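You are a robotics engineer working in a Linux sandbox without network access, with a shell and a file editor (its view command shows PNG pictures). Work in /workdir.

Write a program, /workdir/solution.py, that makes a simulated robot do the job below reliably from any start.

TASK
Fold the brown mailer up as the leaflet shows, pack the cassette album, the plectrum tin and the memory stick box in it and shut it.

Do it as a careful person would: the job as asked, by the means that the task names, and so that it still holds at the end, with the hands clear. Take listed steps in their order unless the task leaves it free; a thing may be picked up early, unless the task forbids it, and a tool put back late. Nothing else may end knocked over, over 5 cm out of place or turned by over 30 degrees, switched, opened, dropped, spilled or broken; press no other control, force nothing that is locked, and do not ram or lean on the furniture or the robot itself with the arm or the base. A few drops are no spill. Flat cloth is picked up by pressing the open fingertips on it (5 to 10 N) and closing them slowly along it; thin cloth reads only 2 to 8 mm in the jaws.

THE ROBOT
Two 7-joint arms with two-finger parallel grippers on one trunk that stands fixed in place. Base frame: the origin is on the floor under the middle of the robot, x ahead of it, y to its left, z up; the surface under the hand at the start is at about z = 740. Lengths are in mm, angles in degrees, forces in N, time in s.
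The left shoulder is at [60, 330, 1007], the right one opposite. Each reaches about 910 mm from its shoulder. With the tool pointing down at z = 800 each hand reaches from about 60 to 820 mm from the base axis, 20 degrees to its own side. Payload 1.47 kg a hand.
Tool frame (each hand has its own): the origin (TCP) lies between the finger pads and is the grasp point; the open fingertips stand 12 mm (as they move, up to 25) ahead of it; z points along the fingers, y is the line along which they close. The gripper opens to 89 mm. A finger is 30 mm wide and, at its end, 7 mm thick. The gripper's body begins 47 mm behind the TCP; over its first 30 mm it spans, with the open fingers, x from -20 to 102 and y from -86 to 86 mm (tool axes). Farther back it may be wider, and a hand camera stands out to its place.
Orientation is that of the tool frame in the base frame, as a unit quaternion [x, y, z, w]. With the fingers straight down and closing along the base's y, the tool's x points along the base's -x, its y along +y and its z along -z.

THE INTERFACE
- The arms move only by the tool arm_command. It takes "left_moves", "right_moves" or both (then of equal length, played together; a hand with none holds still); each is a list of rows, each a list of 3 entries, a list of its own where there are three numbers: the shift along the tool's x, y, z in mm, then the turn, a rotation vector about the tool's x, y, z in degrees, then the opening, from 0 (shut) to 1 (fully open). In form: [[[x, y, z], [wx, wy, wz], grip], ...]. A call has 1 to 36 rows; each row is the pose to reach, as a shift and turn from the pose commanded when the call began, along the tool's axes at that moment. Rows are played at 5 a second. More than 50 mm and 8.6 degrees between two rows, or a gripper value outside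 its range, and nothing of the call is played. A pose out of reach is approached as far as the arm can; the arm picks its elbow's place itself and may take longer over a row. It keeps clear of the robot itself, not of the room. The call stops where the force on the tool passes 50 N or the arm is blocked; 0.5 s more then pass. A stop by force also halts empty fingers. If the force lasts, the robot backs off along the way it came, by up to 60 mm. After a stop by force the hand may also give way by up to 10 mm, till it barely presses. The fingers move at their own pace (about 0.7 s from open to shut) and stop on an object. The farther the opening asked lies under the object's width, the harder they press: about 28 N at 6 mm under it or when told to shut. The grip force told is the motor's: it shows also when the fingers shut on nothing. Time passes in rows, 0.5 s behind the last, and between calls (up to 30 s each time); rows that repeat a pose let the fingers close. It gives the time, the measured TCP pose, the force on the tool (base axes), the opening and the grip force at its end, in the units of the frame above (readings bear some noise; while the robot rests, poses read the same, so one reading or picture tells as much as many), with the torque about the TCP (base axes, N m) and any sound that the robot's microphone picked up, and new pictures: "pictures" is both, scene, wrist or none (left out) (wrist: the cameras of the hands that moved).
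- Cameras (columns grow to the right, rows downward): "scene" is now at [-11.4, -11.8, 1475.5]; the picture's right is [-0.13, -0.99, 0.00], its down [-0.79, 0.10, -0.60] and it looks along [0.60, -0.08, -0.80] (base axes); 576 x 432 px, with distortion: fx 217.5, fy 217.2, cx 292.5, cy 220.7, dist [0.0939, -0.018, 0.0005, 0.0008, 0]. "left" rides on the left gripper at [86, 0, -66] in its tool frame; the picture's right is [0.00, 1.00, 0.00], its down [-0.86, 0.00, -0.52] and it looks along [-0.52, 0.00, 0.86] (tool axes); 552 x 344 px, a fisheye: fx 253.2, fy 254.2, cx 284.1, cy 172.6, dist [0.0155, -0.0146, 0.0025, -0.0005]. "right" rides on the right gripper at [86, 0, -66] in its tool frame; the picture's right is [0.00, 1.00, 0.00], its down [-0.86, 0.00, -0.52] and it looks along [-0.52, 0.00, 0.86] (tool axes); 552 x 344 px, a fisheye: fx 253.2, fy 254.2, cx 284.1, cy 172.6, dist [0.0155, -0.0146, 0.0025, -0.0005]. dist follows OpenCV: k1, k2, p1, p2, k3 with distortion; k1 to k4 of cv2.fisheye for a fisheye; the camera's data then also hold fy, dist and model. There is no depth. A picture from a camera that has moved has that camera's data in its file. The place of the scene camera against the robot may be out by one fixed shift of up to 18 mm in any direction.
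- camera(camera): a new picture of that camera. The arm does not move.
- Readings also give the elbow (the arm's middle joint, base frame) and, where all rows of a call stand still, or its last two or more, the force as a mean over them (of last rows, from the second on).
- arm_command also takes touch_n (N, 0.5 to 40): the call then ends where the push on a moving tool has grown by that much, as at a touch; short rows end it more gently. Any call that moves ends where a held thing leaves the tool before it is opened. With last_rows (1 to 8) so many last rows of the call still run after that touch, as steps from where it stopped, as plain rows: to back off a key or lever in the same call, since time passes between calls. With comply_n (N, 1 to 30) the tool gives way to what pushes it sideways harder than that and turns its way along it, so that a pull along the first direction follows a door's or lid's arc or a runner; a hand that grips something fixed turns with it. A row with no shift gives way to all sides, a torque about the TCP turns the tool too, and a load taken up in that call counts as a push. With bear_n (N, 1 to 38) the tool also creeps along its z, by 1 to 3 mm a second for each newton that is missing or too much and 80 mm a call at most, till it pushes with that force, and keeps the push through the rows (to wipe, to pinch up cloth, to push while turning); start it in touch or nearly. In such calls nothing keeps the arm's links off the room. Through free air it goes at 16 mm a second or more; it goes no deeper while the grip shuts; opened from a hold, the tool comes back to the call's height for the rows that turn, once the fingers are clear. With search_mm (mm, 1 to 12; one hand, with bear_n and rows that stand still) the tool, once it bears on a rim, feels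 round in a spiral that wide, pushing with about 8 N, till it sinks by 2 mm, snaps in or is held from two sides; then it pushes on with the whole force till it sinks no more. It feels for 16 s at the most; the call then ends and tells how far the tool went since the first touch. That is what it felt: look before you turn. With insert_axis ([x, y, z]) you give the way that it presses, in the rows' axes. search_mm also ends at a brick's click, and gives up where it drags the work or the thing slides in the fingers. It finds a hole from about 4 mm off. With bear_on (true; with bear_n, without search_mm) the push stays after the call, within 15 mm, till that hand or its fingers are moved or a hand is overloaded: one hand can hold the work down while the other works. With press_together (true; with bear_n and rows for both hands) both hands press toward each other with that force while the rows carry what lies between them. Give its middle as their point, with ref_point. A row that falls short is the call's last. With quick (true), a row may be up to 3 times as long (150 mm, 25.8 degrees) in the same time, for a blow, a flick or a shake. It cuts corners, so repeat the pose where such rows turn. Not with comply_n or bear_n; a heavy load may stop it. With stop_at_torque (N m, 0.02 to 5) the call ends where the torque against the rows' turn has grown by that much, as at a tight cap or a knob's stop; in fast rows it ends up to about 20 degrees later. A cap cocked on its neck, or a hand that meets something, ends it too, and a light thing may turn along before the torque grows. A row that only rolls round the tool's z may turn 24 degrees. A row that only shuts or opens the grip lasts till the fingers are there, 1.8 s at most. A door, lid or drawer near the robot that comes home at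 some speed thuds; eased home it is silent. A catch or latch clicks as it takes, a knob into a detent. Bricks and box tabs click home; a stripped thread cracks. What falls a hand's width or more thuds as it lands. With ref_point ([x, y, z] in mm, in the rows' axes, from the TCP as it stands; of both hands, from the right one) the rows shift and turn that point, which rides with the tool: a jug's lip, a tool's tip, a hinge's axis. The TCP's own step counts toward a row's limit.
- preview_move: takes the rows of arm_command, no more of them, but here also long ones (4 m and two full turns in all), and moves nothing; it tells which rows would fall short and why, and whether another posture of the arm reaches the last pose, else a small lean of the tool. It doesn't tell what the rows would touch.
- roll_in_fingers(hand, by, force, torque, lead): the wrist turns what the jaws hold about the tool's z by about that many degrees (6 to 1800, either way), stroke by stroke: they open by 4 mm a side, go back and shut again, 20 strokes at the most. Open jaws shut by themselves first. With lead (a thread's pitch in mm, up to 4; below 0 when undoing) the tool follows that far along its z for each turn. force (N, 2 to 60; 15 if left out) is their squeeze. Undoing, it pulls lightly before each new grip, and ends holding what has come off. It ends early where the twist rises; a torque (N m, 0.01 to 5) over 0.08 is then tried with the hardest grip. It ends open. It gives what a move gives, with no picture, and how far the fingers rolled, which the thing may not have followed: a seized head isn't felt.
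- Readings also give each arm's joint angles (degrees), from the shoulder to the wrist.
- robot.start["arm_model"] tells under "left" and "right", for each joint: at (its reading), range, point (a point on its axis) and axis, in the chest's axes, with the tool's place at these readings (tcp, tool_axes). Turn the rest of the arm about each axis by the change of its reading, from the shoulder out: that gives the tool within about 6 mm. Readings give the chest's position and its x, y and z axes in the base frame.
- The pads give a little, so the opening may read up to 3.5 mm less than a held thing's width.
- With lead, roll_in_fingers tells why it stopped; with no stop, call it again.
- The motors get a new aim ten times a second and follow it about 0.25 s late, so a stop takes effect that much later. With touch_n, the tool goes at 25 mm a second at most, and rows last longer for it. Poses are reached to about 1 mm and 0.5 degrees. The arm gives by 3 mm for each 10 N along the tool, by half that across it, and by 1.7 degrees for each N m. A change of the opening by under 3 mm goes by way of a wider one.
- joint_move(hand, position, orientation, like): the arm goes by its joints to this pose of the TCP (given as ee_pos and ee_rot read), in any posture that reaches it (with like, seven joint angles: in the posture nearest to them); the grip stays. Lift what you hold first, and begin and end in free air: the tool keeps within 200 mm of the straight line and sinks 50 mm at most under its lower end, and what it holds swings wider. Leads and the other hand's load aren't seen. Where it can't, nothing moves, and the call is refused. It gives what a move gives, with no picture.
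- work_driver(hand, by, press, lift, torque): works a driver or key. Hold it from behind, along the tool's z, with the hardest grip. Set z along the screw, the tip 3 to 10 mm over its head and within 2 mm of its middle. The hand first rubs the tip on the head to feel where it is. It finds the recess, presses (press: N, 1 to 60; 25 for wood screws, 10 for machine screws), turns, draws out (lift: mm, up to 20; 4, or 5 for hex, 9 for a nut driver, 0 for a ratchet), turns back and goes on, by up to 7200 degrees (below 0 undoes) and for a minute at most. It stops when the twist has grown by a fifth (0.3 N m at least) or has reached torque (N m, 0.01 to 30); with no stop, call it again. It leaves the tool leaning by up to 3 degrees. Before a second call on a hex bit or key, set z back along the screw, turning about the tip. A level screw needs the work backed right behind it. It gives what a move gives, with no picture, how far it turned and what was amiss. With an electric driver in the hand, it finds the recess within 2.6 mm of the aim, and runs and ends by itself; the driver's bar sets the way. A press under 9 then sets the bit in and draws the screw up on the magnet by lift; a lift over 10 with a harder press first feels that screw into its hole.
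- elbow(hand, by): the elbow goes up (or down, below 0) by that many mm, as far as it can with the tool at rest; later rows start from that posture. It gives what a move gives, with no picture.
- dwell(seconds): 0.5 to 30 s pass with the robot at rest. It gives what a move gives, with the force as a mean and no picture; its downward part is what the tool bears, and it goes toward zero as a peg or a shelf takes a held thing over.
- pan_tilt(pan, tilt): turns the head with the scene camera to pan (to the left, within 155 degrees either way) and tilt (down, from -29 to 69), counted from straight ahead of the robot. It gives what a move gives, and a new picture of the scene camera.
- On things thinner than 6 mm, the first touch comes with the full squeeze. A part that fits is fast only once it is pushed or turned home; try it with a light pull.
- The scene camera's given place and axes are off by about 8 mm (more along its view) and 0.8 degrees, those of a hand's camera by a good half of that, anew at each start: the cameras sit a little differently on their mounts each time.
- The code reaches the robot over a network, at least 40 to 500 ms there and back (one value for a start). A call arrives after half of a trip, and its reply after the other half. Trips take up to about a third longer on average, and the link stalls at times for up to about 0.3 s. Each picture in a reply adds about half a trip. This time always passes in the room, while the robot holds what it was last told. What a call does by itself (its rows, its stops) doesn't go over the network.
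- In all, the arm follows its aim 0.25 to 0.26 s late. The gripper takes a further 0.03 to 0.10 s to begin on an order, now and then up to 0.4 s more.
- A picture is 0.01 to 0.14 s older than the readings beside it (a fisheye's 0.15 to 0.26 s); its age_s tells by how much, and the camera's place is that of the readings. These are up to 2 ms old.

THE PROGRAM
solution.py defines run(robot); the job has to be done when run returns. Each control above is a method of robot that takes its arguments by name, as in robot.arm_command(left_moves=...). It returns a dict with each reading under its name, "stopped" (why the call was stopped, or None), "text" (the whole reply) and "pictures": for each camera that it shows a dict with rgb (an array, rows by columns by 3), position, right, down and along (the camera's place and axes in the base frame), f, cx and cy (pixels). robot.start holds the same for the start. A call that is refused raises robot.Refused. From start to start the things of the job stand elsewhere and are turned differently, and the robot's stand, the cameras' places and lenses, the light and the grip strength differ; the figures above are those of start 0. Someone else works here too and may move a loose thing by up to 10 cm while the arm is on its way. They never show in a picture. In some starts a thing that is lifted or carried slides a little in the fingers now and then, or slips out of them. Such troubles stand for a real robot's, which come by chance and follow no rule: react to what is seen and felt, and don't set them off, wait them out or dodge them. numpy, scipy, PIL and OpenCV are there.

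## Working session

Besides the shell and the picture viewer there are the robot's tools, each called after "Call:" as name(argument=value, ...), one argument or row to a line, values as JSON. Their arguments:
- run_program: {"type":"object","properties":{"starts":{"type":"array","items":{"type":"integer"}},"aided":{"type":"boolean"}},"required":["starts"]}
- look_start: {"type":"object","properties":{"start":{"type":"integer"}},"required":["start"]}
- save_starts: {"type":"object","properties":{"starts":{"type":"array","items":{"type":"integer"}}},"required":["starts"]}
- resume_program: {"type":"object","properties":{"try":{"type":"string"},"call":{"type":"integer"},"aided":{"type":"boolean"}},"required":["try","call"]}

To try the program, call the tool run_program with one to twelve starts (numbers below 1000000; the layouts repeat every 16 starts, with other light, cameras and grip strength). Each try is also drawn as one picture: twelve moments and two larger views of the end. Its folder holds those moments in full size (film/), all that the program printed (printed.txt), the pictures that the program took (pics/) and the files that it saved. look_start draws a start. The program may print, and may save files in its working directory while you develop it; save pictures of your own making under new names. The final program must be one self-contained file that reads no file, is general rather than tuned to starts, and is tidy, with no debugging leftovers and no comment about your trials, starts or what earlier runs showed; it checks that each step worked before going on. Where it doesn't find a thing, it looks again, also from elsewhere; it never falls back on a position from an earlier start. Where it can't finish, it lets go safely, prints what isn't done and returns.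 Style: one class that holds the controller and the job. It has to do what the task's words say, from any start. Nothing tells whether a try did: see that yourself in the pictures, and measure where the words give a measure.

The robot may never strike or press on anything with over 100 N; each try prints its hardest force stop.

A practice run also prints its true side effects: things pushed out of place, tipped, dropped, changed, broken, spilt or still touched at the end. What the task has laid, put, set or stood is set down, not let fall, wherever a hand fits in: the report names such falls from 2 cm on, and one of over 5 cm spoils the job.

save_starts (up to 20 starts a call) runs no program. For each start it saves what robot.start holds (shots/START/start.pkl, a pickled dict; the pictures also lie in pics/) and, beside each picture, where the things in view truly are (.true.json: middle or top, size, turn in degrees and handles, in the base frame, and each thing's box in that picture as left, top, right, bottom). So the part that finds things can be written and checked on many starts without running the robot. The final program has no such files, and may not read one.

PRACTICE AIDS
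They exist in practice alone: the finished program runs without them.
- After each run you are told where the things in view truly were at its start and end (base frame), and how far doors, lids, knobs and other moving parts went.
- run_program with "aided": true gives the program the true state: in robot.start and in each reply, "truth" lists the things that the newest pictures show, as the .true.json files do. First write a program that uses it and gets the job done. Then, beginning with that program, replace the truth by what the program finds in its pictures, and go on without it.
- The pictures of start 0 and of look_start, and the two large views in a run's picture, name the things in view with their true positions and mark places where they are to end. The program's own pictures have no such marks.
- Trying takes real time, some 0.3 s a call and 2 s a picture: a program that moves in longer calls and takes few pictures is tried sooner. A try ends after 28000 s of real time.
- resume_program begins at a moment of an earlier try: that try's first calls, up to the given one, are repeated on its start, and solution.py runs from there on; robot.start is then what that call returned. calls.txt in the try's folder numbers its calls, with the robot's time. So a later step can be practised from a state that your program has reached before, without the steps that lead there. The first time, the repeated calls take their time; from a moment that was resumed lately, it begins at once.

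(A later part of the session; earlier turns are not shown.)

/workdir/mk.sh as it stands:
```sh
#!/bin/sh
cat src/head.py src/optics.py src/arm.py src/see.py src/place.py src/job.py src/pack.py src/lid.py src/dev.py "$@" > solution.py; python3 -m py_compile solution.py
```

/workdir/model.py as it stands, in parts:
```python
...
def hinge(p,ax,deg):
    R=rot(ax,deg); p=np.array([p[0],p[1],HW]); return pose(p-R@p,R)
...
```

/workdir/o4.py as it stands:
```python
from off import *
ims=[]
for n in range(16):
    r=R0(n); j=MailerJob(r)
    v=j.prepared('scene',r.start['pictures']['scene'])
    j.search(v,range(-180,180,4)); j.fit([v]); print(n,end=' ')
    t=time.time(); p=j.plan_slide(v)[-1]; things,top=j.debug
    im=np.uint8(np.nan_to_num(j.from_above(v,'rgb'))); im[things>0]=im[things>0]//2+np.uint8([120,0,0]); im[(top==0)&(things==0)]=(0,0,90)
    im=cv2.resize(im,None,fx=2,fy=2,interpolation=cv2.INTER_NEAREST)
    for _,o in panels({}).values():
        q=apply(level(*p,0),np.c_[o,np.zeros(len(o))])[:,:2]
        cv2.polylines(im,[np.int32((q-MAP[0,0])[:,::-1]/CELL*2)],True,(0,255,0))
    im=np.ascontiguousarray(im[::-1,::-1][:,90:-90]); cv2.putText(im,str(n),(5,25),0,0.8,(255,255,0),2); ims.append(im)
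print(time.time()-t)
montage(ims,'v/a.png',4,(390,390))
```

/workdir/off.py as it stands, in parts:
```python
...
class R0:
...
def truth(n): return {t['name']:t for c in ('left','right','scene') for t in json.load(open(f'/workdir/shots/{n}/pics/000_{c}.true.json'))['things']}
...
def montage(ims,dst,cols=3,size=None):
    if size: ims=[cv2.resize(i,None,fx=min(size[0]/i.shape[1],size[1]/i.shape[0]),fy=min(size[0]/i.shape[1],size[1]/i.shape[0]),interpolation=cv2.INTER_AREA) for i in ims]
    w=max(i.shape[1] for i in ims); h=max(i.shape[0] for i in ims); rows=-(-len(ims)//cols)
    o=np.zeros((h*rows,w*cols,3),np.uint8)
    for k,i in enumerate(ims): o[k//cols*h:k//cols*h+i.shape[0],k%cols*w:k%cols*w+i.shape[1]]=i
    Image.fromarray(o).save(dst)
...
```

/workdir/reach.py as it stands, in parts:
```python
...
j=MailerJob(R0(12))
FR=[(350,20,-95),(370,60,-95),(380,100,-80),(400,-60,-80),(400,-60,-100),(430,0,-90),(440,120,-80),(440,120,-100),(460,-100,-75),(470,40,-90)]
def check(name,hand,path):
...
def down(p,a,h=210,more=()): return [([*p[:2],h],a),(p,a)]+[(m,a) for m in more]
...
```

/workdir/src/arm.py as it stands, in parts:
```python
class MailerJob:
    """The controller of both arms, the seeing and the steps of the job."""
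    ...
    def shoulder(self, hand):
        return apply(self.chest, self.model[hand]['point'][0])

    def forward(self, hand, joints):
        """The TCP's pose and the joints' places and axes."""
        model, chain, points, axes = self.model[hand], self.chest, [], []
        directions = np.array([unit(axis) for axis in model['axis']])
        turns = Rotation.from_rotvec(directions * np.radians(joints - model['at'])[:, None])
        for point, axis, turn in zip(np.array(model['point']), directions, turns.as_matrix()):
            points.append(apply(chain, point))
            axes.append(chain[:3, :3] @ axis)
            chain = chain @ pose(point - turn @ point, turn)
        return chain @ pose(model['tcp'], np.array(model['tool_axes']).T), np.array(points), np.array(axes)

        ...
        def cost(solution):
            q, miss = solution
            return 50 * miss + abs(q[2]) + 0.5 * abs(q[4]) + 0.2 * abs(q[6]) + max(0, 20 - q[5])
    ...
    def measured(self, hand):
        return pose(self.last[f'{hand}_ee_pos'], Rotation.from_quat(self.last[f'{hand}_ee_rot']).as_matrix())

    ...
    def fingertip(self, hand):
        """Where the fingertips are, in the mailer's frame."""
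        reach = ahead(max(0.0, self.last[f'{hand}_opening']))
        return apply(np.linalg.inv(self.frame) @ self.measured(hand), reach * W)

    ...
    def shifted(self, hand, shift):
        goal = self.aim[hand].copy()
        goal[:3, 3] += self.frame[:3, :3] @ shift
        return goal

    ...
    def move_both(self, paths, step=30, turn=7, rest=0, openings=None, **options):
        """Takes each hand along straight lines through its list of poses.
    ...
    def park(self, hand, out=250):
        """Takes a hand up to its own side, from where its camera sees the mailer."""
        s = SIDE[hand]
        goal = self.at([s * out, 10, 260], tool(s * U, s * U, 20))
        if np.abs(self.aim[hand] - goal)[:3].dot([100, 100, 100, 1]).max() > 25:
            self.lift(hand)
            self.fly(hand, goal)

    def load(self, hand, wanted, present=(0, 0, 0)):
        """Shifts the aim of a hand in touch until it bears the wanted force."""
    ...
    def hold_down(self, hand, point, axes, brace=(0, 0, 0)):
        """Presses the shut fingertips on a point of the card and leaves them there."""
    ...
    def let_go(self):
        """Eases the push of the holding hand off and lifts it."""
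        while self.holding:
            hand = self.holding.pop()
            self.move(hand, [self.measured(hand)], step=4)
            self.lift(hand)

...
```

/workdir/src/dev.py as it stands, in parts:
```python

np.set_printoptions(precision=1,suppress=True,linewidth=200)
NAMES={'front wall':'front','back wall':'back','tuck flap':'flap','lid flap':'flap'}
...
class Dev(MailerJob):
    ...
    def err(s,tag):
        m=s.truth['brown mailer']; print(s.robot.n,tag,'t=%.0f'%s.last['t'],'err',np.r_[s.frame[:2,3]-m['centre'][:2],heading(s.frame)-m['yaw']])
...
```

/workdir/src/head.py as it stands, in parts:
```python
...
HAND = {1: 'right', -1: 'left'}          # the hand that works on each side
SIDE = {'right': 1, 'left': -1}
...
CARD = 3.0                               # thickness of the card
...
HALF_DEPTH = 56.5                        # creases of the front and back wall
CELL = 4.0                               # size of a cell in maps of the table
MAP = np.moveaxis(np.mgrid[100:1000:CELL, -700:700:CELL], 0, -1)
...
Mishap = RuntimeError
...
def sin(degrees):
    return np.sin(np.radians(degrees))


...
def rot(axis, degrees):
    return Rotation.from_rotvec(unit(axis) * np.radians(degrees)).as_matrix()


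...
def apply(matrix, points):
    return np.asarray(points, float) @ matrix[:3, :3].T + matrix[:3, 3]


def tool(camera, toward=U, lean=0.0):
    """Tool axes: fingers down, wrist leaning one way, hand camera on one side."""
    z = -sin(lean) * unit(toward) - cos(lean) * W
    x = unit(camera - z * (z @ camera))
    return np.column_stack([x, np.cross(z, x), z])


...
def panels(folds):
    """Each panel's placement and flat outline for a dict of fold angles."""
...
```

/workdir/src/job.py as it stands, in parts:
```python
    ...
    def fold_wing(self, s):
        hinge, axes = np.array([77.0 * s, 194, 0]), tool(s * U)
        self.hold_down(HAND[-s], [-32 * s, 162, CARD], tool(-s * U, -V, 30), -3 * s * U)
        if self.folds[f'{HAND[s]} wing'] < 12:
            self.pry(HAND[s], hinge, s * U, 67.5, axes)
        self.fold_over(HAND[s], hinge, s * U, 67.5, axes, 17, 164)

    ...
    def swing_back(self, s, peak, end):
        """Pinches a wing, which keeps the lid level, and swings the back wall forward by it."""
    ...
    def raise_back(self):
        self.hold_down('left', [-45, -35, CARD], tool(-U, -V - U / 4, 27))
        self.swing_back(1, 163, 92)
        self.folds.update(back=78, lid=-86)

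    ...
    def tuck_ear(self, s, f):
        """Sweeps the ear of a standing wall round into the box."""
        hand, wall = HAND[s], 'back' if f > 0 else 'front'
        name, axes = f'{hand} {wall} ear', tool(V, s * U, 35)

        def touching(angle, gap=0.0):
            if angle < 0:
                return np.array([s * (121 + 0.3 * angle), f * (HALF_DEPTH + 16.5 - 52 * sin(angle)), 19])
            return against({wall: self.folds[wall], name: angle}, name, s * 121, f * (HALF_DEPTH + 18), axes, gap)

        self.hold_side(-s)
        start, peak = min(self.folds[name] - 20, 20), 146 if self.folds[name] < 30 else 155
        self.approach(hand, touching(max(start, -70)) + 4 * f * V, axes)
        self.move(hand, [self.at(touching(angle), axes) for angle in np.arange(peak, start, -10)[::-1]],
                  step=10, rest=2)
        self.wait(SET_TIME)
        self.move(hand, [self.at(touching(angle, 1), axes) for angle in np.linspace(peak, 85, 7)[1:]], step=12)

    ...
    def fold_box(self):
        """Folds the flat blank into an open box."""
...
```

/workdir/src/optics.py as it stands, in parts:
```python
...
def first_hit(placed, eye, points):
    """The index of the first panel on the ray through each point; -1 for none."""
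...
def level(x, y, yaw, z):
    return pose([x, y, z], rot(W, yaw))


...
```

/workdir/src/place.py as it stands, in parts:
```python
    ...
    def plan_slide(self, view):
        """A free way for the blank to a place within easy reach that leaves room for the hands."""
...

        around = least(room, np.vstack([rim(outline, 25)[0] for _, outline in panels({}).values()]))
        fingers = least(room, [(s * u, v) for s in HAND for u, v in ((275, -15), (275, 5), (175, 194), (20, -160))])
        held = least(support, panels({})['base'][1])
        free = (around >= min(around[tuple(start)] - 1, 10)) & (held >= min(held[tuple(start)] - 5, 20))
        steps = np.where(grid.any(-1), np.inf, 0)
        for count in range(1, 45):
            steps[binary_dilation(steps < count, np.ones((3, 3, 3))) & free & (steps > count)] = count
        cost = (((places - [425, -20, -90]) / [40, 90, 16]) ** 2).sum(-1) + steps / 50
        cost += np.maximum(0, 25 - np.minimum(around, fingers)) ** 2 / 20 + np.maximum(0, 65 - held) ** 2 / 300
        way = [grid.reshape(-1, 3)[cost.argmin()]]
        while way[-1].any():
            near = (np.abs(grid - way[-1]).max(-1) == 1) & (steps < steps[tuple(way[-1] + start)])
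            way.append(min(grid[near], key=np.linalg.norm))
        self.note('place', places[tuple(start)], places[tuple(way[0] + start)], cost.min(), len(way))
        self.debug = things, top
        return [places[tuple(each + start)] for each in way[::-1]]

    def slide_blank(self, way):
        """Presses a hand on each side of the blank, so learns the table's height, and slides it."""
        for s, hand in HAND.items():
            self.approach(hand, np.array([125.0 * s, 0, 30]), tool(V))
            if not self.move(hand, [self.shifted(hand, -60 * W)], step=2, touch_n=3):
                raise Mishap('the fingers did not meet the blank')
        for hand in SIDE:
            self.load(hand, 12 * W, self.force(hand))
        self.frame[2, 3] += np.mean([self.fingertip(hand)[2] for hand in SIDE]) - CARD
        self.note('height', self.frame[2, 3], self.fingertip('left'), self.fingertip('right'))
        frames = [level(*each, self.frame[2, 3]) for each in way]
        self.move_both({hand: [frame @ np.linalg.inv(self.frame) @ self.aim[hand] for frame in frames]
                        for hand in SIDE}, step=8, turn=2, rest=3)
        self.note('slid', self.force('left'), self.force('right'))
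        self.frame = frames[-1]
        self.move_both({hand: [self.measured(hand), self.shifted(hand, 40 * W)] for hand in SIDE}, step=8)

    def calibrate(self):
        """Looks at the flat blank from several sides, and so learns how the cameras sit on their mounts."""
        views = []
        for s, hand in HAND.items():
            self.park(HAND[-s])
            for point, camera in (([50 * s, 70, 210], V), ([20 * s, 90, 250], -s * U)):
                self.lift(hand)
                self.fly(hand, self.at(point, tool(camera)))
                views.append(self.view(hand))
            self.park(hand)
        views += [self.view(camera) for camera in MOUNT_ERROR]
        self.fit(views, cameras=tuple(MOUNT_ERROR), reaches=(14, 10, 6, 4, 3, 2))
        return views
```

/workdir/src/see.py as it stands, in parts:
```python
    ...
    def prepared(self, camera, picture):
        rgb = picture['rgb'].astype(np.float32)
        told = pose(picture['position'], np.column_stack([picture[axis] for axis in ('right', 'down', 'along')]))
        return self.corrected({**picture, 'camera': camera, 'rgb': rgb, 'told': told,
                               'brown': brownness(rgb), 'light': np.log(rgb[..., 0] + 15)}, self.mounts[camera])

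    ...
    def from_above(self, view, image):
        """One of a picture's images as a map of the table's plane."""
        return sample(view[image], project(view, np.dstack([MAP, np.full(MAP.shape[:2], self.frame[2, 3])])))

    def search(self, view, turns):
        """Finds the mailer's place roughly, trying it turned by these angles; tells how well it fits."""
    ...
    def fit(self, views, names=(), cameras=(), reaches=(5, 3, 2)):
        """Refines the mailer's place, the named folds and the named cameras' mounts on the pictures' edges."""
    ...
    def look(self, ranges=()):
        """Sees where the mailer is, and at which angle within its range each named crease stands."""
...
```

```bash
cd /workdir; python3 - <<'E'
s=open('src/place.py').read()
s=s.replace("np.maximum(0, 65 - held) ** 2 / 300","np.maximum(0, 40 - held) ** 2 / 150").replace("[425, -20, -90]) / [40, 90, 16]","[430, 0, -88]) / [35, 80, 14]")
open('src/place.py','w').write(s)
s=open('o4.py').read()
s=s.replace("j.fit([v]); print(n,end=' ')","j.fit([v]); m=truth(n)['brown mailer']; print(n,j.frame[:2,3]-m['centre'][:2],end=' ')")
open('o4.py','w').write(s)
E
python3 o4.py
```

```text
0 [15.5 -2.4] place [472.5 -93.4 -57.5] [432.5  -3.4 -87.5] 0.2 12
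1 [12.2  0.3] place [452.2 -28.7 -98.1] [ 412.2  -18.7 -101.1] 1.3 5
2 [-12.1 -10.3] place [ 489.9   88.7 -105.4] [419.9  48.7 -90.4] 0.6 8
3 [-13.4  18.7] place [361.6  99.7 -77.8] [401.6  89.7 -86.8] 2.0 5
4 [-9.   3.7] place [ 456.  -104.3  -96.2] [ 436.  -104.3  -96.2] 4.7 3
5 [  6.7 -26.9] place [ 356.7   -5.9 -107.9] [426.7  54.1 -92.9] 0.7 8
6 [18.   6.2] place [ 557.    35.2 -101.8] [467.    5.2 -89.8] 1.4 10
7 [ 3.6 -9.6] place [ 558.6  119.4 -107.9] [478.6  79.4 -68.9] 5.1 14
8 [-18.2 -11.8] place [ 541.8   -2.8 -109.7] [481.8 -42.8 -91.7] 3.1 7
9 [3.  2.1] place [ 607.  -119.9  -38.4] [427.  -19.9 -89.4] 0.4 19
10 [1.7 7.5] place [ 540.7   62.5 -123.3] [530.7  42.5 -87.3] 12.8 13
11 [ 2.1 -3.7] place [498.1 119.3 -65.4] [418.1  79.3 -95.4] 1.6 11
12 [-3.8  3.3] place [ 328.2  107.3 -116.6] [368.2  47.3 -86.6] 3.7 11
13 [-9.6  3.1] place [ 366.4   33.1 -117.7] [386.4  93.1 -90.7] 3.1 10
14 [4.7 1. ] place [483.7 -58.  -72.3] [433.7   2.  -99.3] 0.9 12
15 [11.7 15.6] place [406.7  64.6 -94.6] [426.7  14.6 -88.6] 0.1 6
1.8256850242614746
```

View /workdir/v/a.png

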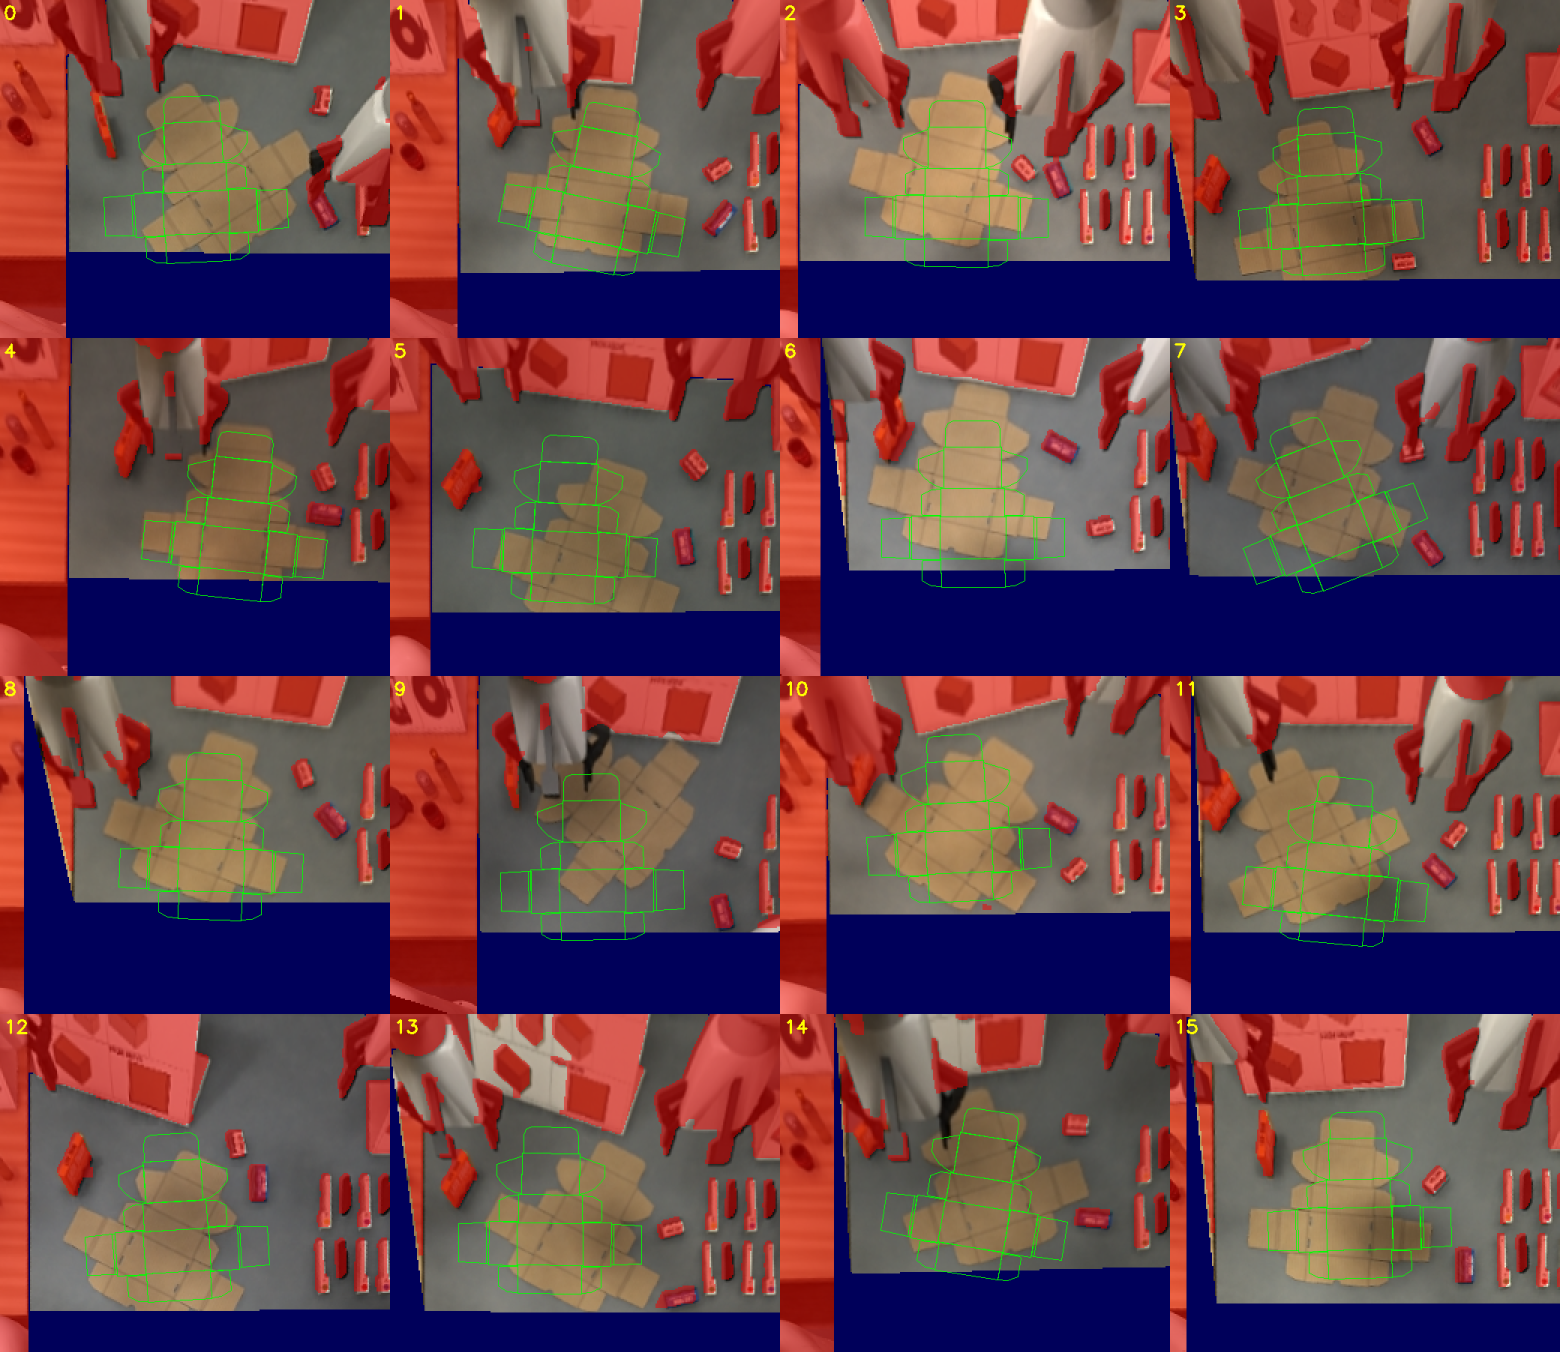

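```bash
cd /workdir; python3 - <<'E'
s=open('src/arm.py').read()
s=s.replace('''    def forward(self''','''    def homeward(self, hand, point):
        """The level way from a point of the mailer's frame to a hand's shoulder, in the mailer's axes."""
        return (apply(np.linalg.inv(self.frame), self.shoulder(hand)) - point) * [1, 1, 0]

    def forward(self''',1)
open('src/arm.py','w').write(s)
s=open('src/job.py').read()
s=s.replace('''        hinge, axes = np.array([77.0 * s, 194, 0]), tool(s * U)
        self.hold_down(HAND[-s], [-32 * s, 162, CARD], tool(-s * U, -V, 30), -3 * s * U)
''','''        hinge, held = np.array([77.0 * s, 194, 0]), np.array([-22 * s, 158, CARD])
        lean = np.clip((np.linalg.norm(self.homeward(HAND[s], hinge - 22 * s * U)) - 665) / 3, 0, 25)
        axes = tool(s * U, -V, lean)
        self.hold_down(HAND[-s], held, tool(V, self.homeward(HAND[-s], held), 28), -3 * s * U)
        hinge[2] += 7 * sin(lean)
''')
s=s.replace('''        self.hold_down('left', [-45, -35, CARD], tool(-U, -V - U / 4, 27))
        self.swing_back(1, 163, 92)
''','''        s = min(HAND, key=lambda s: np.linalg.norm(self.homeward(HAND[s], [77 * s, 158, 0])))
        held = np.array([-40 * s, -37, CARD])
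        self.hold_down(HAND[-s], held, tool(-s * U, self.homeward(HAND[-s], held), 28))
        self.swing_back(s, 163, 92)
''')
s=s.replace("tool(V, s * U, 35)\n","tool(V, s * U, 35 if f > 0 else 22)\n")
open('src/job.py','w').write(s)
E
cat > r2.py <<'E'
import reach; from reach import *
reach.FR[:]=[(350,20,-95),(370,50,-88),(390,93,-90),(412,-19,-101),(436,-104,-96),(430,0,-90),(478,79,-69),(482,-43,-92),(530,42,-87),(470,130,-90)]
print(' '*14+''.join('%-14s'%('%d,%d,%d'%f) for f in FR))
def chk(name,fn):
    all_=list(FR); row=[]
    import io,contextlib
    for fr in all_:
        FR[:]=[fr]; j.frame=level(*fr,740); b=io.StringIO()
        with contextlib.redirect_stdout(b): check('',*fn())
        row.append(b.getvalue()[14:].rstrip())
    FR[:]=all_; print('%-14s'%name+''.join('%-14s'%o for o in row))
if __name__=='__main__':
  for s,h in HAND.items():
    o=HAND[-s]; held=np.array([-22*s,158,3])
    chk('winghold',lambda:(o,down(held,tool(V,j.homeward(o,held),28))))
    chk('wing',lambda:(h,down([166*s,194,3],tool(s*U,-V,np.clip((np.linalg.norm(j.homeward(h,[55*s,194,0]))-665)/3,0,25)),more=[[55*s,194,17]])))
    chk('fear',lambda:(h,down([121*s,-90,19],tool(V,s*U,22),more=[[62*s,-25,22]])))
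  S=lambda:min(HAND, key=lambda s: np.linalg.norm(j.homeward(HAND[s], [77 * s, 158, 0])))
  chk('backhold',lambda:(HAND[-S()],down([-40*S(),-37,3],tool(-S()*U,j.homeward(HAND[-S()],[-40*S(),-37,3]),28))))
  chk('swing',lambda:(HAND[S()],down([77*S(),158,3],tool(V),more=[[77*S(),82,80]])+[([77*S(),8,40],rot(U,26)@tool(V))]))
E
python3 r2.py
```

```text
              350,20,-95    370,60,-95    380,100,-80   400,-60,-80   400,-60,-100  430,0,-90     440,120,-80   440,120,-100  460,-100,-75  470,40,-90    
              350,20,-95    370,50,-88    390,93,-90    412,-19,-101  436,-104,-96  430,0,-90     478,79,-69    482,-43,-92   530,42,-87    470,130,-90   
winghold      W-10          W-11          W-11          W-1           W5            W-3           W-6           W5            W4            W-4           
wing          .             .             .             .             .             .             .             .             .             .             
fear          E174 W10      E164          .             E170 W13      E166          E159          .             .             .             .             
winghold      W-10          W-5           W0            W-8           W-8           W-3           W11           W0            W11           W10           
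wing          .             .             .             .             .             .             .             .             .             .             
fear          E172          E175          E171          .             .             E159          E166 W13      .             .             .             
backhold      E172 W-27     E160 W-21     W-16          E158 W-20     W-12          E159 W-20     W-11          W-13          W-10          W-8           
swing         .             E158          E159 W8       .             W10           .             .             W12           W12           W3            
```

```bash
cd /workdir; python3 - <<'E'
s=open('src/job.py').read()
s=s.replace("name, axes = f'{hand} {wall} ear', tool(V, s * U, 35 if f > 0 else 22)","name, (height, lean) = f'{hand} {wall} ear', (18, 35) if f > 0 else (31, 12)\n        axes = tool(V, s * U, lean)")
s=s.replace("52 * sin(angle)), 19])","52 * sin(angle)), height + 1])").replace("f * (HALF_DEPTH + 18), axes, gap)","f * (HALF_DEPTH + height), axes, gap)")
open('src/job.py','w').write(s)
s=open('src/place.py').read()
s=s.replace("        return [places[tuple(each + start)] for each in way[::-1]]","        return [places[tuple(each + start)] for each in way[::-1]], cost[tuple(start)] - cost.min()")
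s=s.replace('''        self.move_both({hand: [self.measured(hand), self.shifted(hand, 40 * W)] for hand in SIDE}, step=8)
''','''        tips = [apply(self.frame, self.fingertip(hand)) for hand in SIDE]
        self.move_both({hand: [self.measured(hand), self.shifted(hand, 40 * W)] for hand in SIDE}, step=8)
        return tips
''')
s=s.replace("        return views\n","")
s+='''
    def survey(self, turns):
        """Takes both hands out of the way and finds the blank in a picture of the whole table."""
        for hand in SIDE:
            self.park(hand, 400)
        view = self.view('scene')
        if self.search(view, turns) < 0.4:
            raise Mishap('the mailer is not to be seen')
        self.fit([view])
        return view

    def place_blank(self):
        """Finds the blank, slides it to where both hands reach all of it, and calibrates the cameras on it."""
        view, felt = self.survey(range(-180, 180, 4)), False
        for _ in range(4):
            way, gain = self.plan_slide(view)
            if felt and gain < 0.6:
                break
            tips = self.slide_blank(way)
            view = self.survey(range(-40, 41, 4))
            placed = [(self.frame @ place, outline) for place, outline in panels({}).values()]
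            if not felt and (first_hit(placed, self.frame[:3, 3] + 1e4 * W, np.array(tips)) >= 0).all():
                felt = True
                self.calibrate()
                view = self.survey([0])
        if not felt:
            raise Mishap("the table's height could not be felt")
        self.look()
'''
open('src/place.py','w').write(s)
s=open('src/dev.py').read()
s=s.replace("np.set_printoptions","import builtins\nLOG=open('log.txt','w')\ndef print(*a,loud=False):\n    builtins.print(*a,file=LOG,flush=True)\n    if loud: builtins.print(*a)\nnp.set_printoptions")
open('src/dev.py','w').write(s)
E
cat > x5.py <<'E'
def run(robot):
    j=Dev(robot)
    try:
        j.place_blank(); j.err('placed')
        j.fold_box(); j.let_go(); j.look({'lid':(-120,-40)})
    except Mishap as e: print(j.robot.n,e,loud=True)
E
./mk.sh x5.py
```

```text
(no output)
```

Call:
run_program(
  starts=[7,12,10],
  aided=true,
)

```text
start 7: the program ran to its end; ended at 59 s after 25 calls; force stops 0; side effects: none; picture: runs/067_start7/film.png
truly, at the start (base frame, mm): brown mailer middle [555.0, 129.0, 741.0], turned -108.0 degrees; cassette album middle [668.0, 421.0, 774.0], turned -12.0 degrees; brown mailer inside top [559.0, 127.0, 743.0], turned -108.0 degrees; plectrum tin middle [683.0, -122.0, 748.0], turned -76.0 degrees; memory stick box middle [424.0, -164.0, 748.0], turned 37.0 degrees; brown mailer right inner wall middle [491.0, -68.0, 741.0], turned to 0.0 degrees (shut 90.0, open 0.0); brown mailer right wall top middle [504.0, -30.0, 741.0], turned to 0.0 degrees (shut 90.0, open 0.0); brown mailer right outer wall middle [516.0, 9.0, 741.0], turned to -0.0 degrees (shut 90.0, open 0.0); green-dot piano key middle [469.0, -291.0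, 748.0], turned -88.0 degrees; brown mailer right front ear middle [433.0, 52.0, 741.0], turned to -0.0 degrees (shut 90.0, open 0.0); brown mailer right back ear middle [609.0, -5.0, 741.0], turned to 0.0 degrees (shut 90.0, open 0.0); black piano key middle [490.0, -342.0, 753.0], turned -89.0 degrees; brown mailer front wall middle [466.0, 158.0, 741.0], turned to -0.0 degrees (shut 90.0, open 0.0); brown mailer left front ear middle [502.0, 262.0, 741.0], turned to -0.0 degrees (shut 90.0, open 0.0); yellow-dot piano key middle [639.0, -298.0, 748.0], turned -90.0 degrees; brown mailer right lid wing middle [700.0, -29.0, 741.0], turned to 0.0 degrees (shut 90.0, open 0.0)
truly, at the end (base frame, mm): brown mailer middle [497.0, 143.0, 742.0], turned -91.0 degrees; cassette album middle [668.0, 421.0, 774.0], turned -12.0 degrees; brown mailer inside top [501.0, 143.0, 743.0], turned -91.0 degrees; plectrum tin middle [683.0, -122.0, 748.0], turned -76.0 degrees; memory stick box middle [424.0, -164.0, 748.0], turned 37.0 degrees; brown mailer right back ear middle [588.0, 31.0, 742.0], turned to 0.0 degrees (shut 90.0, open 0.0); brown mailer back wall middle [591.0, 141.0, 742.0], turned to -0.0 degrees (shut 90.0, open 0.0); brown mailer right outer wall middle [495.0, 17.0, 741.0], turned to -0.0 degrees (shut 90.0, open 0.0); brown mailer right lid wing middle [681.0, 34.0, 742.0], turned to 0.0 degrees (shut 90.0, open 0.0); brown mailer lid middle [684.0, 139.0, 741.0], turned to 0.0 degrees (shut 90.0, open 0.0); brown mailer right wall top middle [494.0, -24.0, 742.0], turned to 0.6 degrees (shut 90.0, open 0.0); brown mailer left inner wall middle [501.0, 350.0, 742.0], turned to -0.0 degrees (shut 90.0, open 0.0); brown mailer right inner wall middle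 [493.0, -64.0, 742.0], turned to -0.0 degrees (shut 90.0, open 0.0); brown mailer left back ear middle [592.0, 251.0, 742.0], turned to 0.0 degrees (shut 90.0, open 0.0); brown mailer right front ear middle [403.0, 35.0, 742.0], turned to 0.0 degrees (shut 90.0, open 0.0); brown mailer front wall middle [404.0, 145.0, 742.0], turned to 0.0 degrees (shut 90.0, open 0.0)
truly, parts that move: brown mailer right inner wall turns from 90 (shut) to 0 (open) degrees: 0 at the start, 0 to 0 on the way, -0 at the end; brown mailer right wall top turns from 90 (shut) to 0 (open) degrees: 0 at the start, 0 to 0.6 on the way, 0.6 at the end; brown mailer right outer wall turns from 90 (shut) to 0 (open) degrees: -0 at the start, -0 to -0 on the way, -0 at the end; brown mailer right front ear turns from 90 (shut) to 0 (open) degrees: -0 at the start, -0 to -0 on the way, 0 at the end; brown mailer right back ear turns from 90 (shut) to 0 (open) degrees: 0 at the start, 0 to 0 on the way, 0 at the end; brown mailer front wall turns from 90 (shut) to 0 (open) degrees: -0 at the start, -0 to -0 on the way, 0 at the end; brown mailer left front ear turns from 90 (shut) to 0 (open) degrees: -0 at the start, -0 to -0 on the way, -0 at the end; brown mailer right lid wing turns from 90 (shut) to 0 (open) degrees: 0 at the start, 0 to 0 on the way, 0 at the end
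25 a place is out of the reach of the right arm

start 12: the program ran to its end; ended at 647 s after 273 calls; force stops 0; side effects: order box left side is still touched; picture: runs/067_start12/film.png
truly, at the start (base frame, mm): brown mailer middle [332.0, 104.0, 741.0], turned -117.0 degrees; cassette album middle [564.0, 294.0, 774.0], turned -25.0 degrees; brown mailer inside top [336.0, 102.0, 743.0], turned -117.0 degrees; plectrum tin middle [643.0, -117.0, 748.0], turned -170.0 degrees; memory stick box middle [540.0, -175.0, 748.0], turned 179.0 degrees; yellow-dot piano key middle [489.0, -348.0, 748.0], turned -90.0 degrees; black piano key middle [510.0, -403.0, 753.0], turned -92.0 degrees; purple-dot piano key middle [489.0, -451.0, 748.0], turned -88.0 degrees; black piano key middle [510.0, -507.0, 753.0], turned -91.0 degrees; black piano key middle [340.0, -392.0, 753.0], turned -89.0 degrees; brown mailer left inner wall middle [425.0, 289.0, 741.0], turned to 0.0 degrees (shut 90.0, open 0.0); brown mailer left wall top middle [407.0, 253.0, 741.0], turned to 0.0 degrees (shut 90.0, open 0.0); green-dot piano key middle [319.0, -341.0, 748.0], turned -88.0 degrees; brown mailer left outer wall middle [389.0, 216.0, 741.0], turned to -0.0 degrees (shut 90.0, open 0.0); brown mailer left back ear middle [464.0, 161.0, 741.0], turned to 0.0 degrees (shut 90.0, open 0.0); red-dot piano key middle [319.0, -447.0, 748.0], turned -92.0 degrees
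truly, at the end (base frame, mm): brown mailer middle [442.0, 72.0, 742.0], turned -66.0 degrees; cassette album middle [564.0, 294.0, 774.0], turned -25.0 degrees; brown mailer inside top [446.0, 74.0, 743.0], turned -66.0 degrees; plectrum tin middle [643.0, -117.0, 748.0], turned -170.0 degrees; memory stick box middle [600.0, -178.0, 748.0], turned 146.0 degrees; brown mailer left wall top middle [374.0, 224.0, 741.0], turned to 1.5 degrees (shut 90.0, open 0.0); brown mailer left outer wall middle [390.0, 187.0, 741.0], turned to -0.1 degrees (shut 90.0, open 0.0); brown mailer left inner wall middle [357.0, 261.0, 742.0], turned to -0.1 degrees (shut 90.0, open 0.0); brown mailer left front ear middle [340.0, 146.0, 777.0], turned to -11.3 degrees (shut 90.0, open 0.0); brown mailer left back ear middle [469.0, 200.0, 775.0], turned to -35.6 degrees (shut 90.0, open 0.0); brown mailer left lid wing middle [525.0, 194.0, 837.0], turned to 89.9 degrees (shut 90.0, open 0.0); brown mailer back wall middle [499.0, 97.0, 779.0], turned to 80.9 degrees (shut 90.0, open 0.0); brown mailer front wall middle [389.0, 48.0, 779.0], turned to 87.7 degrees (shut 90.0, open 0.0); brown mailer lid middle [554.0, 122.0, 809.0], turned to -87.5 degrees (shut 90.0, open 0.0); brown mailer tuck flap middle [635.0, 158.0, 799.0], turned to 0.0 degrees (shut 90.0, open 0.0); brown mailer right lid wing middle [587.0, 55.0, 837.0], turned to 95.4 degrees (shut 90.0, open 0.0)
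truly, parts that move: brown mailer left inner wall turns from 90 (shut) to 0 (open) degrees: 0 at the start, -0.1 to 0 on the way, -0.1 at the end; brown mailer left wall top turns from 90 (shut) to 0 (open) degrees: 0 at the start, 0 to 1.6 on the way, 1.5 at the end; brown mailer left outer wall turns from 90 (shut) to 0 (open) degrees: -0 at the start, -0.1 to 0.1 on the way, -0.1 at the end; brown mailer left back ear turns from 90 (shut) to 0 (open) degrees: 0 at the start, -67.1 to 0.2 on the way, -35.6 at the end; brown mailer right outer wall turns from 90 (shut) to 0 (open) degrees: -0 at the start, -0 to 0.3 on the way, -0 at the end; brown mailer right wall top turns from 90 (shut) to 0 (open) degrees: 0 at the start, 0 to 1.1 on the way, 1 at the end; brown mailer right inner wall turns from 90 (shut) to 0 (open) degrees: 0 at the start, -0.1 to 1.2 on the way, 1 at the end; brown mailer right front ear turns from 90 (shut) to 0 (open) degrees: -0 at the start, -25.8 to 2.1 on the way, 2.1 at the end
273 turning the right front ear in did not work

start 10: the program ran to its end; ended at 79 s after 36 calls; force stops 0; side effects: none; picture: runs/067_start10/film.png
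truly, at the start (base frame, mm): brown mailer middle [539.0, 55.0, 741.0], turned -124.0 degrees; cassette album middle [699.0, 277.0, 774.0], turned -21.0 degrees; brown mailer inside top [542.0, 53.0, 743.0], turned -124.0 degrees; plectrum tin middle [468.0, -276.0, 748.0], turned 135.0 degrees; memory stick box middle [604.0, -242.0, 748.0], turned 58.0 degrees; brown mailer left front ear middle [523.0, 198.0, 741.0], turned to -0.0 degrees (shut 90.0, open 0.0); brown mailer front wall middle [461.0, 107.0, 741.0], turned to -0.0 degrees (shut 90.0, open 0.0); brown mailer left outer wall middle [609.0, 159.0, 741.0], turned to -0.0 degrees (shut 90.0, open 0.0); brown mailer left wall top middle [632.0, 193.0, 741.0], turned to 0.0 degrees (shut 90.0, open 0.0); brown mailer right lid wing middle [635.0, -136.0, 741.0], turned to 0.0 degrees (shut 90.0, open 0.0); brown mailer left inner wall middle [654.0, 227.0, 741.0], turned to 0.0 degrees (shut 90.0, open 0.0); brown mailer right back ear middle [555.0, -88.0, 741.0], turned to 0.0 degrees (shut 90.0, open 0.0); yellow-dot piano key middle [640.0, -398.0, 748.0], turned -90.0 degrees; green-dot piano key middle [470.0, -390.0, 748.0], turned -88.0 degrees; brown mailer left back ear middle [677.0, 95.0, 741.0], turned to 0.0 degrees (shut 90.0, open 0.0); brown mailer right inner wall middle [424.0, -117.0, 741.0], turned to 0.0 degrees (shut 90.0, open 0.0)
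truly, at the end (base frame, mm): brown mailer middle [523.0, 84.0, 742.0], turned -113.0 degrees; cassette album middle [701.0, 282.0, 774.0], turned -26.0 degrees; brown mailer inside top [527.0, 83.0, 743.0], turned -113.0 degrees; plectrum tin middle [468.0, -276.0, 748.0], turned 135.0 degrees; memory stick box middle [604.0, -242.0, 748.0], turned 58.0 degrees; microphone body middle [720.0, 440.0, 799.0], turned -90.0 degrees; brown mailer left inner wall middle [602.0, 275.0, 742.0], turned to 0.1 degrees (shut 90.0, open 0.0); brown mailer left wall top middle [587.0, 238.0, 742.0], turned to 0.4 degrees (shut 90.0, open 0.0); green-dot piano key middle [470.0, -390.0, 748.0], turned -88.0 degrees; microphone cradle middle [650.0, 490.0, 763.0], turned -90.0 degrees; brown mailer left outer wall middle [571.0, 201.0, 742.0], turned to -0.0 degrees (shut 90.0, open 0.0); black piano key middle [490.0, -442.0, 753.0], turned -89.0 degrees; mesh grille middle [735.0, 510.0, 766.0], turned -90.0 degrees; brown mailer left back ear middle [651.0, 150.0, 742.0], turned to 0.0 degrees (shut 90.0, open 0.0); brown mailer left front ear middle [480.0, 222.0, 742.0], turned to 0.1 degrees (shut 90.0, open 0.0); brown mailer right inner wall middle [443.0, -107.0, 742.0], turned to -0.0 degrees (shut 90.0, open 0.0)
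truly, parts that move: brown mailer left front ear turns from 90 (shut) to 0 (open) degrees: -0 at the start, -0 to 0.1 on the way, 0.1 at the end; brown mailer front wall turns from 90 (shut) to 0 (open) degrees: -0 at the start, -0 to 0.1 on the way, 0.1 at the end; brown mailer left outer wall turns from 90 (shut) to 0 (open) degrees: -0 at the start, -0 to -0 on the way, -0 at the end; brown mailer left wall top turns from 90 (shut) to 0 (open) degrees: 0 at the start, 0 to 0.4 on the way, 0.4 at the end; brown mailer right lid wing turns from 90 (shut) to 0 (open) degrees: 0 at the start, 0 to 0 on the way, 0 at the end; brown mailer left inner wall turns from 90 (shut) to 0 (open) degrees: 0 at the start, 0 to 0.1 on the way, 0.1 at the end; brown mailer right back ear turns from 90 (shut) to 0 (open) degrees: 0 at the start, 0 to 0.1 on the way, 0.1 at the end; brown mailer left back ear turns from 90 (shut) to 0 (open) degrees: 0 at the start, 0 to 0 on the way, 0 at the end
36 a place is out of the reach of the left arm
```

```bash
cd /workdir; cat runs/067_start7/log.txt runs/067_start10/log.txt; cat runs/067_start12/log.txt
```

```text
3 place [ 559.   119.6 -107.9] [469.  139.6 -77.9] 5.1 11
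15 height 739.7 [-124.9    0.2    3.1] [125.4  -0.2   2.9]
16 slid [ 1.3  4.3 13.4] [ 4.3  3.2 13.4]
25 a place is out of the reach of the right arm
3 place [ 540.9   62.3 -123.3] [ 510.9  102.3 -105.3] 9.9 7
14 height 739.8 [-125.3    0.     3. ] [124.4   0.1   3. ]
15 slid [ 1.5  4.3 12.8] [ 3.1  3.  11.8]
36 a place is out of the reach of the left arm
3 place [ 328.   107.4 -116.6] [368.   37.4 -83.6] 3.7 12
14 height 739.8 [-124.3    0.1    3. ] [125.8  -1.1   3. ]
15 slid [-4.6 -6.3 18.9] [-0.  -4.9 11.9]
38 place [369.5  51.3 -92.6] [379.5  71.3 -80.6] 3.2 5
51 height 739.7 [-125.3    0.2    3.1] [125.   -0.    2.9]
52 slid [ 4.7 -1.6 11.7] [ 4.9 -5.4 18.2]
58 place [378.3  64.9 -84.5] [378.3  54.9 -90.5] 2.8 3
70 height 739.7 [-124.9    0.7    3.1] [125.5   0.7   2.9]
71 slid [-6.6 -3.1 15.1] [-2.1  3.1 10.1]
77 place [377.8  59.  -87.7] [377.8  59.  -90.7] 2.9 2
90 height 739.7 [-125.2   -0.7    3.1] [125.1  -0.3   2.9]
91 slid [ 1.4 -5.4 11.9] [-0.5  4.3 10. ]
102 placed t=227 err [0.2 0.3 0.2]
116 pry -8.2 [10.4 -3.1  3.9] [158.7 194.2   0.7]
117 top [ 5.5 -0.4  3.3] [139.5 195.7  41.4]
122 peak [ 0.1 -0.4  0.9] [ 41.  193.4  19.2]
127 LOOK t=292 q=0.35 [378.4  59.  -88.2] err [-0.6  1.  -0.2]  rw=92(96)
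149 pry -11.4 [-11.1  -1.3   1.1] [-158.5  193.7    0.7]
150 top [-5.  -0.   2.9] [-135.7  194.5   39. ]
155 peak [-0.2  0.4  0.8] [-40.6 194.   17.3]
160 LOOK t=370 q=0.36 [379.   58.9 -89. ] err [ 0.  -0.1 -0. ]  lw=96(97)
179 pry -6.5 [ -0.9 -11.6   1. ] [  19.6 -146.     0.3]
180 top [  1.8 -13.5   7.2] [  20.3 -128.8   48.1]
185 LOOK t=422 q=0.36 [379.   60.5 -88.6] err [0.  0.5 0.4]  f=14(16)
207 peak [-3.4  0.4  7.6] [-77.1   9.6  41.6]
215 LOOK t=487 q=0.31 [378.6  59.4 -88.6] err [-0.4 -0.6 -0.6]  b=80(81) l=-92(-90) fp=6 rbe=-38(-36) lbe=-37
238 peak [-0.6 -0.6 11.2] [-22.3 -21.7  32.4]
243 LOOK t=554 q=0.39 [382.6  60.7 -87.3] err [-0.4  1.7 -0.3]  f=88(88) rfe=-11 lfe=-10(-11)
253 LOOK t=584 q=0.36 [400.2  62.5 -81.1] err [-0.8  1.5 -0.1]  f=88(88) rfe=1
263 LOOK t=616 q=0.35 [422.6  67.3 -72.9] err [-0.4  1.3  0.1]  f=88(88) rfe=-0
273 LOOK t=646 q=0.35 [441.2  72.4 -65.8] err [-0.8  0.4  0.2]  f=88(88) rfe=0
273 turning the right front ear in did not work
```

View /workdir/runs/067_start12/film.png

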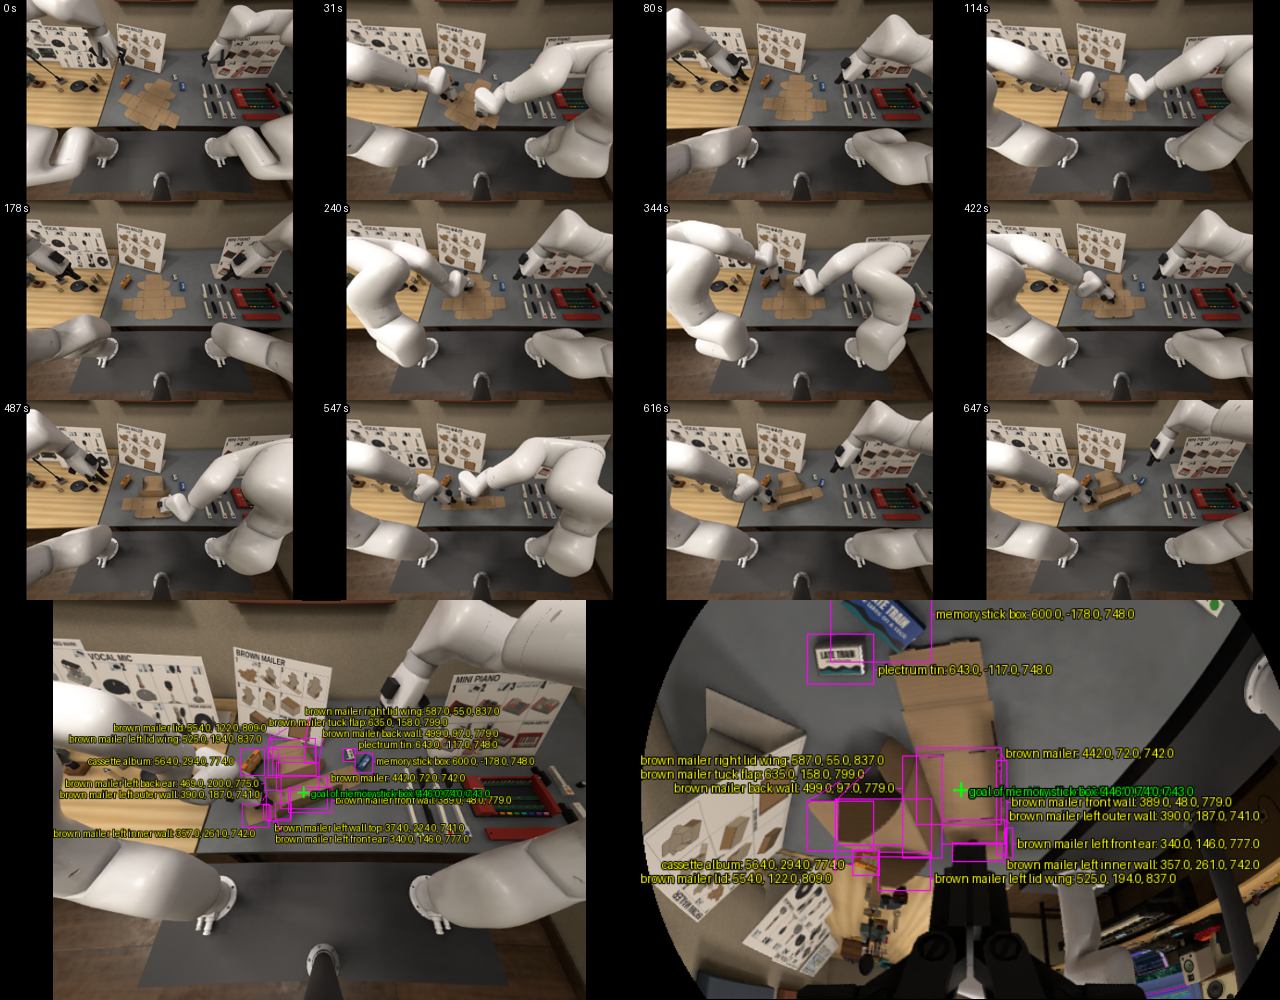

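```bash
cd /workdir; cat > o8.py <<'E'
from off import *
def pic(path):
    d=json.load(open(path+'.json')); d['rgb']=np.array(Image.open(path+'.png').convert('RGB')); return d
if __name__=='__main__':
  ims=[]
  for n,path in ((10,'runs/067_start10/pics/004_scene'),(7,'runs/067_start7/pics/004_scene')):
    j=MailerJob(R0(n)); p=pic(path); 
    ref=R0(n).start['pictures']['scene']; 
    v=j.prepared('scene',{**ref,'rgb':p['rgb']})
    j.search(v,range(-180,180,4)); j.fit([v])
    way,g=j.plan_slide(v); p=way[-1]; things,top=j.debug
    im0=np.uint8(np.nan_to_num(j.from_above(v,'rgb'))); im=im0.copy(); im[things>0]=im[things>0]//2+np.uint8([120,0,0]); im[(top==0)&(things==0)]=(0,0,90)
    im=cv2.resize(im,None,fx=3,fy=3,interpolation=cv2.INTER_NEAREST); im0=cv2.resize(im0,None,fx=3,fy=3)
    for _,o in panels({}).values():
        q=apply(level(*p,0),np.c_[o,np.zeros(len(o))])[:,:2]
        cv2.polylines(im,[np.int32((q-MAP[0,0])[:,::-1]/CELL*3)],True,(0,255,0))
    ims+=[np.ascontiguousarray(i[::-1,::-1][:-120,135:-135]) for i in (im0,im)]
  montage(ims,'v/a.png',2)
E
python3 o8.py
```

```text
place [ 540.8   62.6 -123.3] [ 510.8  102.6 -105.3] 9.9 7
place [ 559.   119.6 -108. ] [469.  139.6 -78. ] 5.1 11
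```

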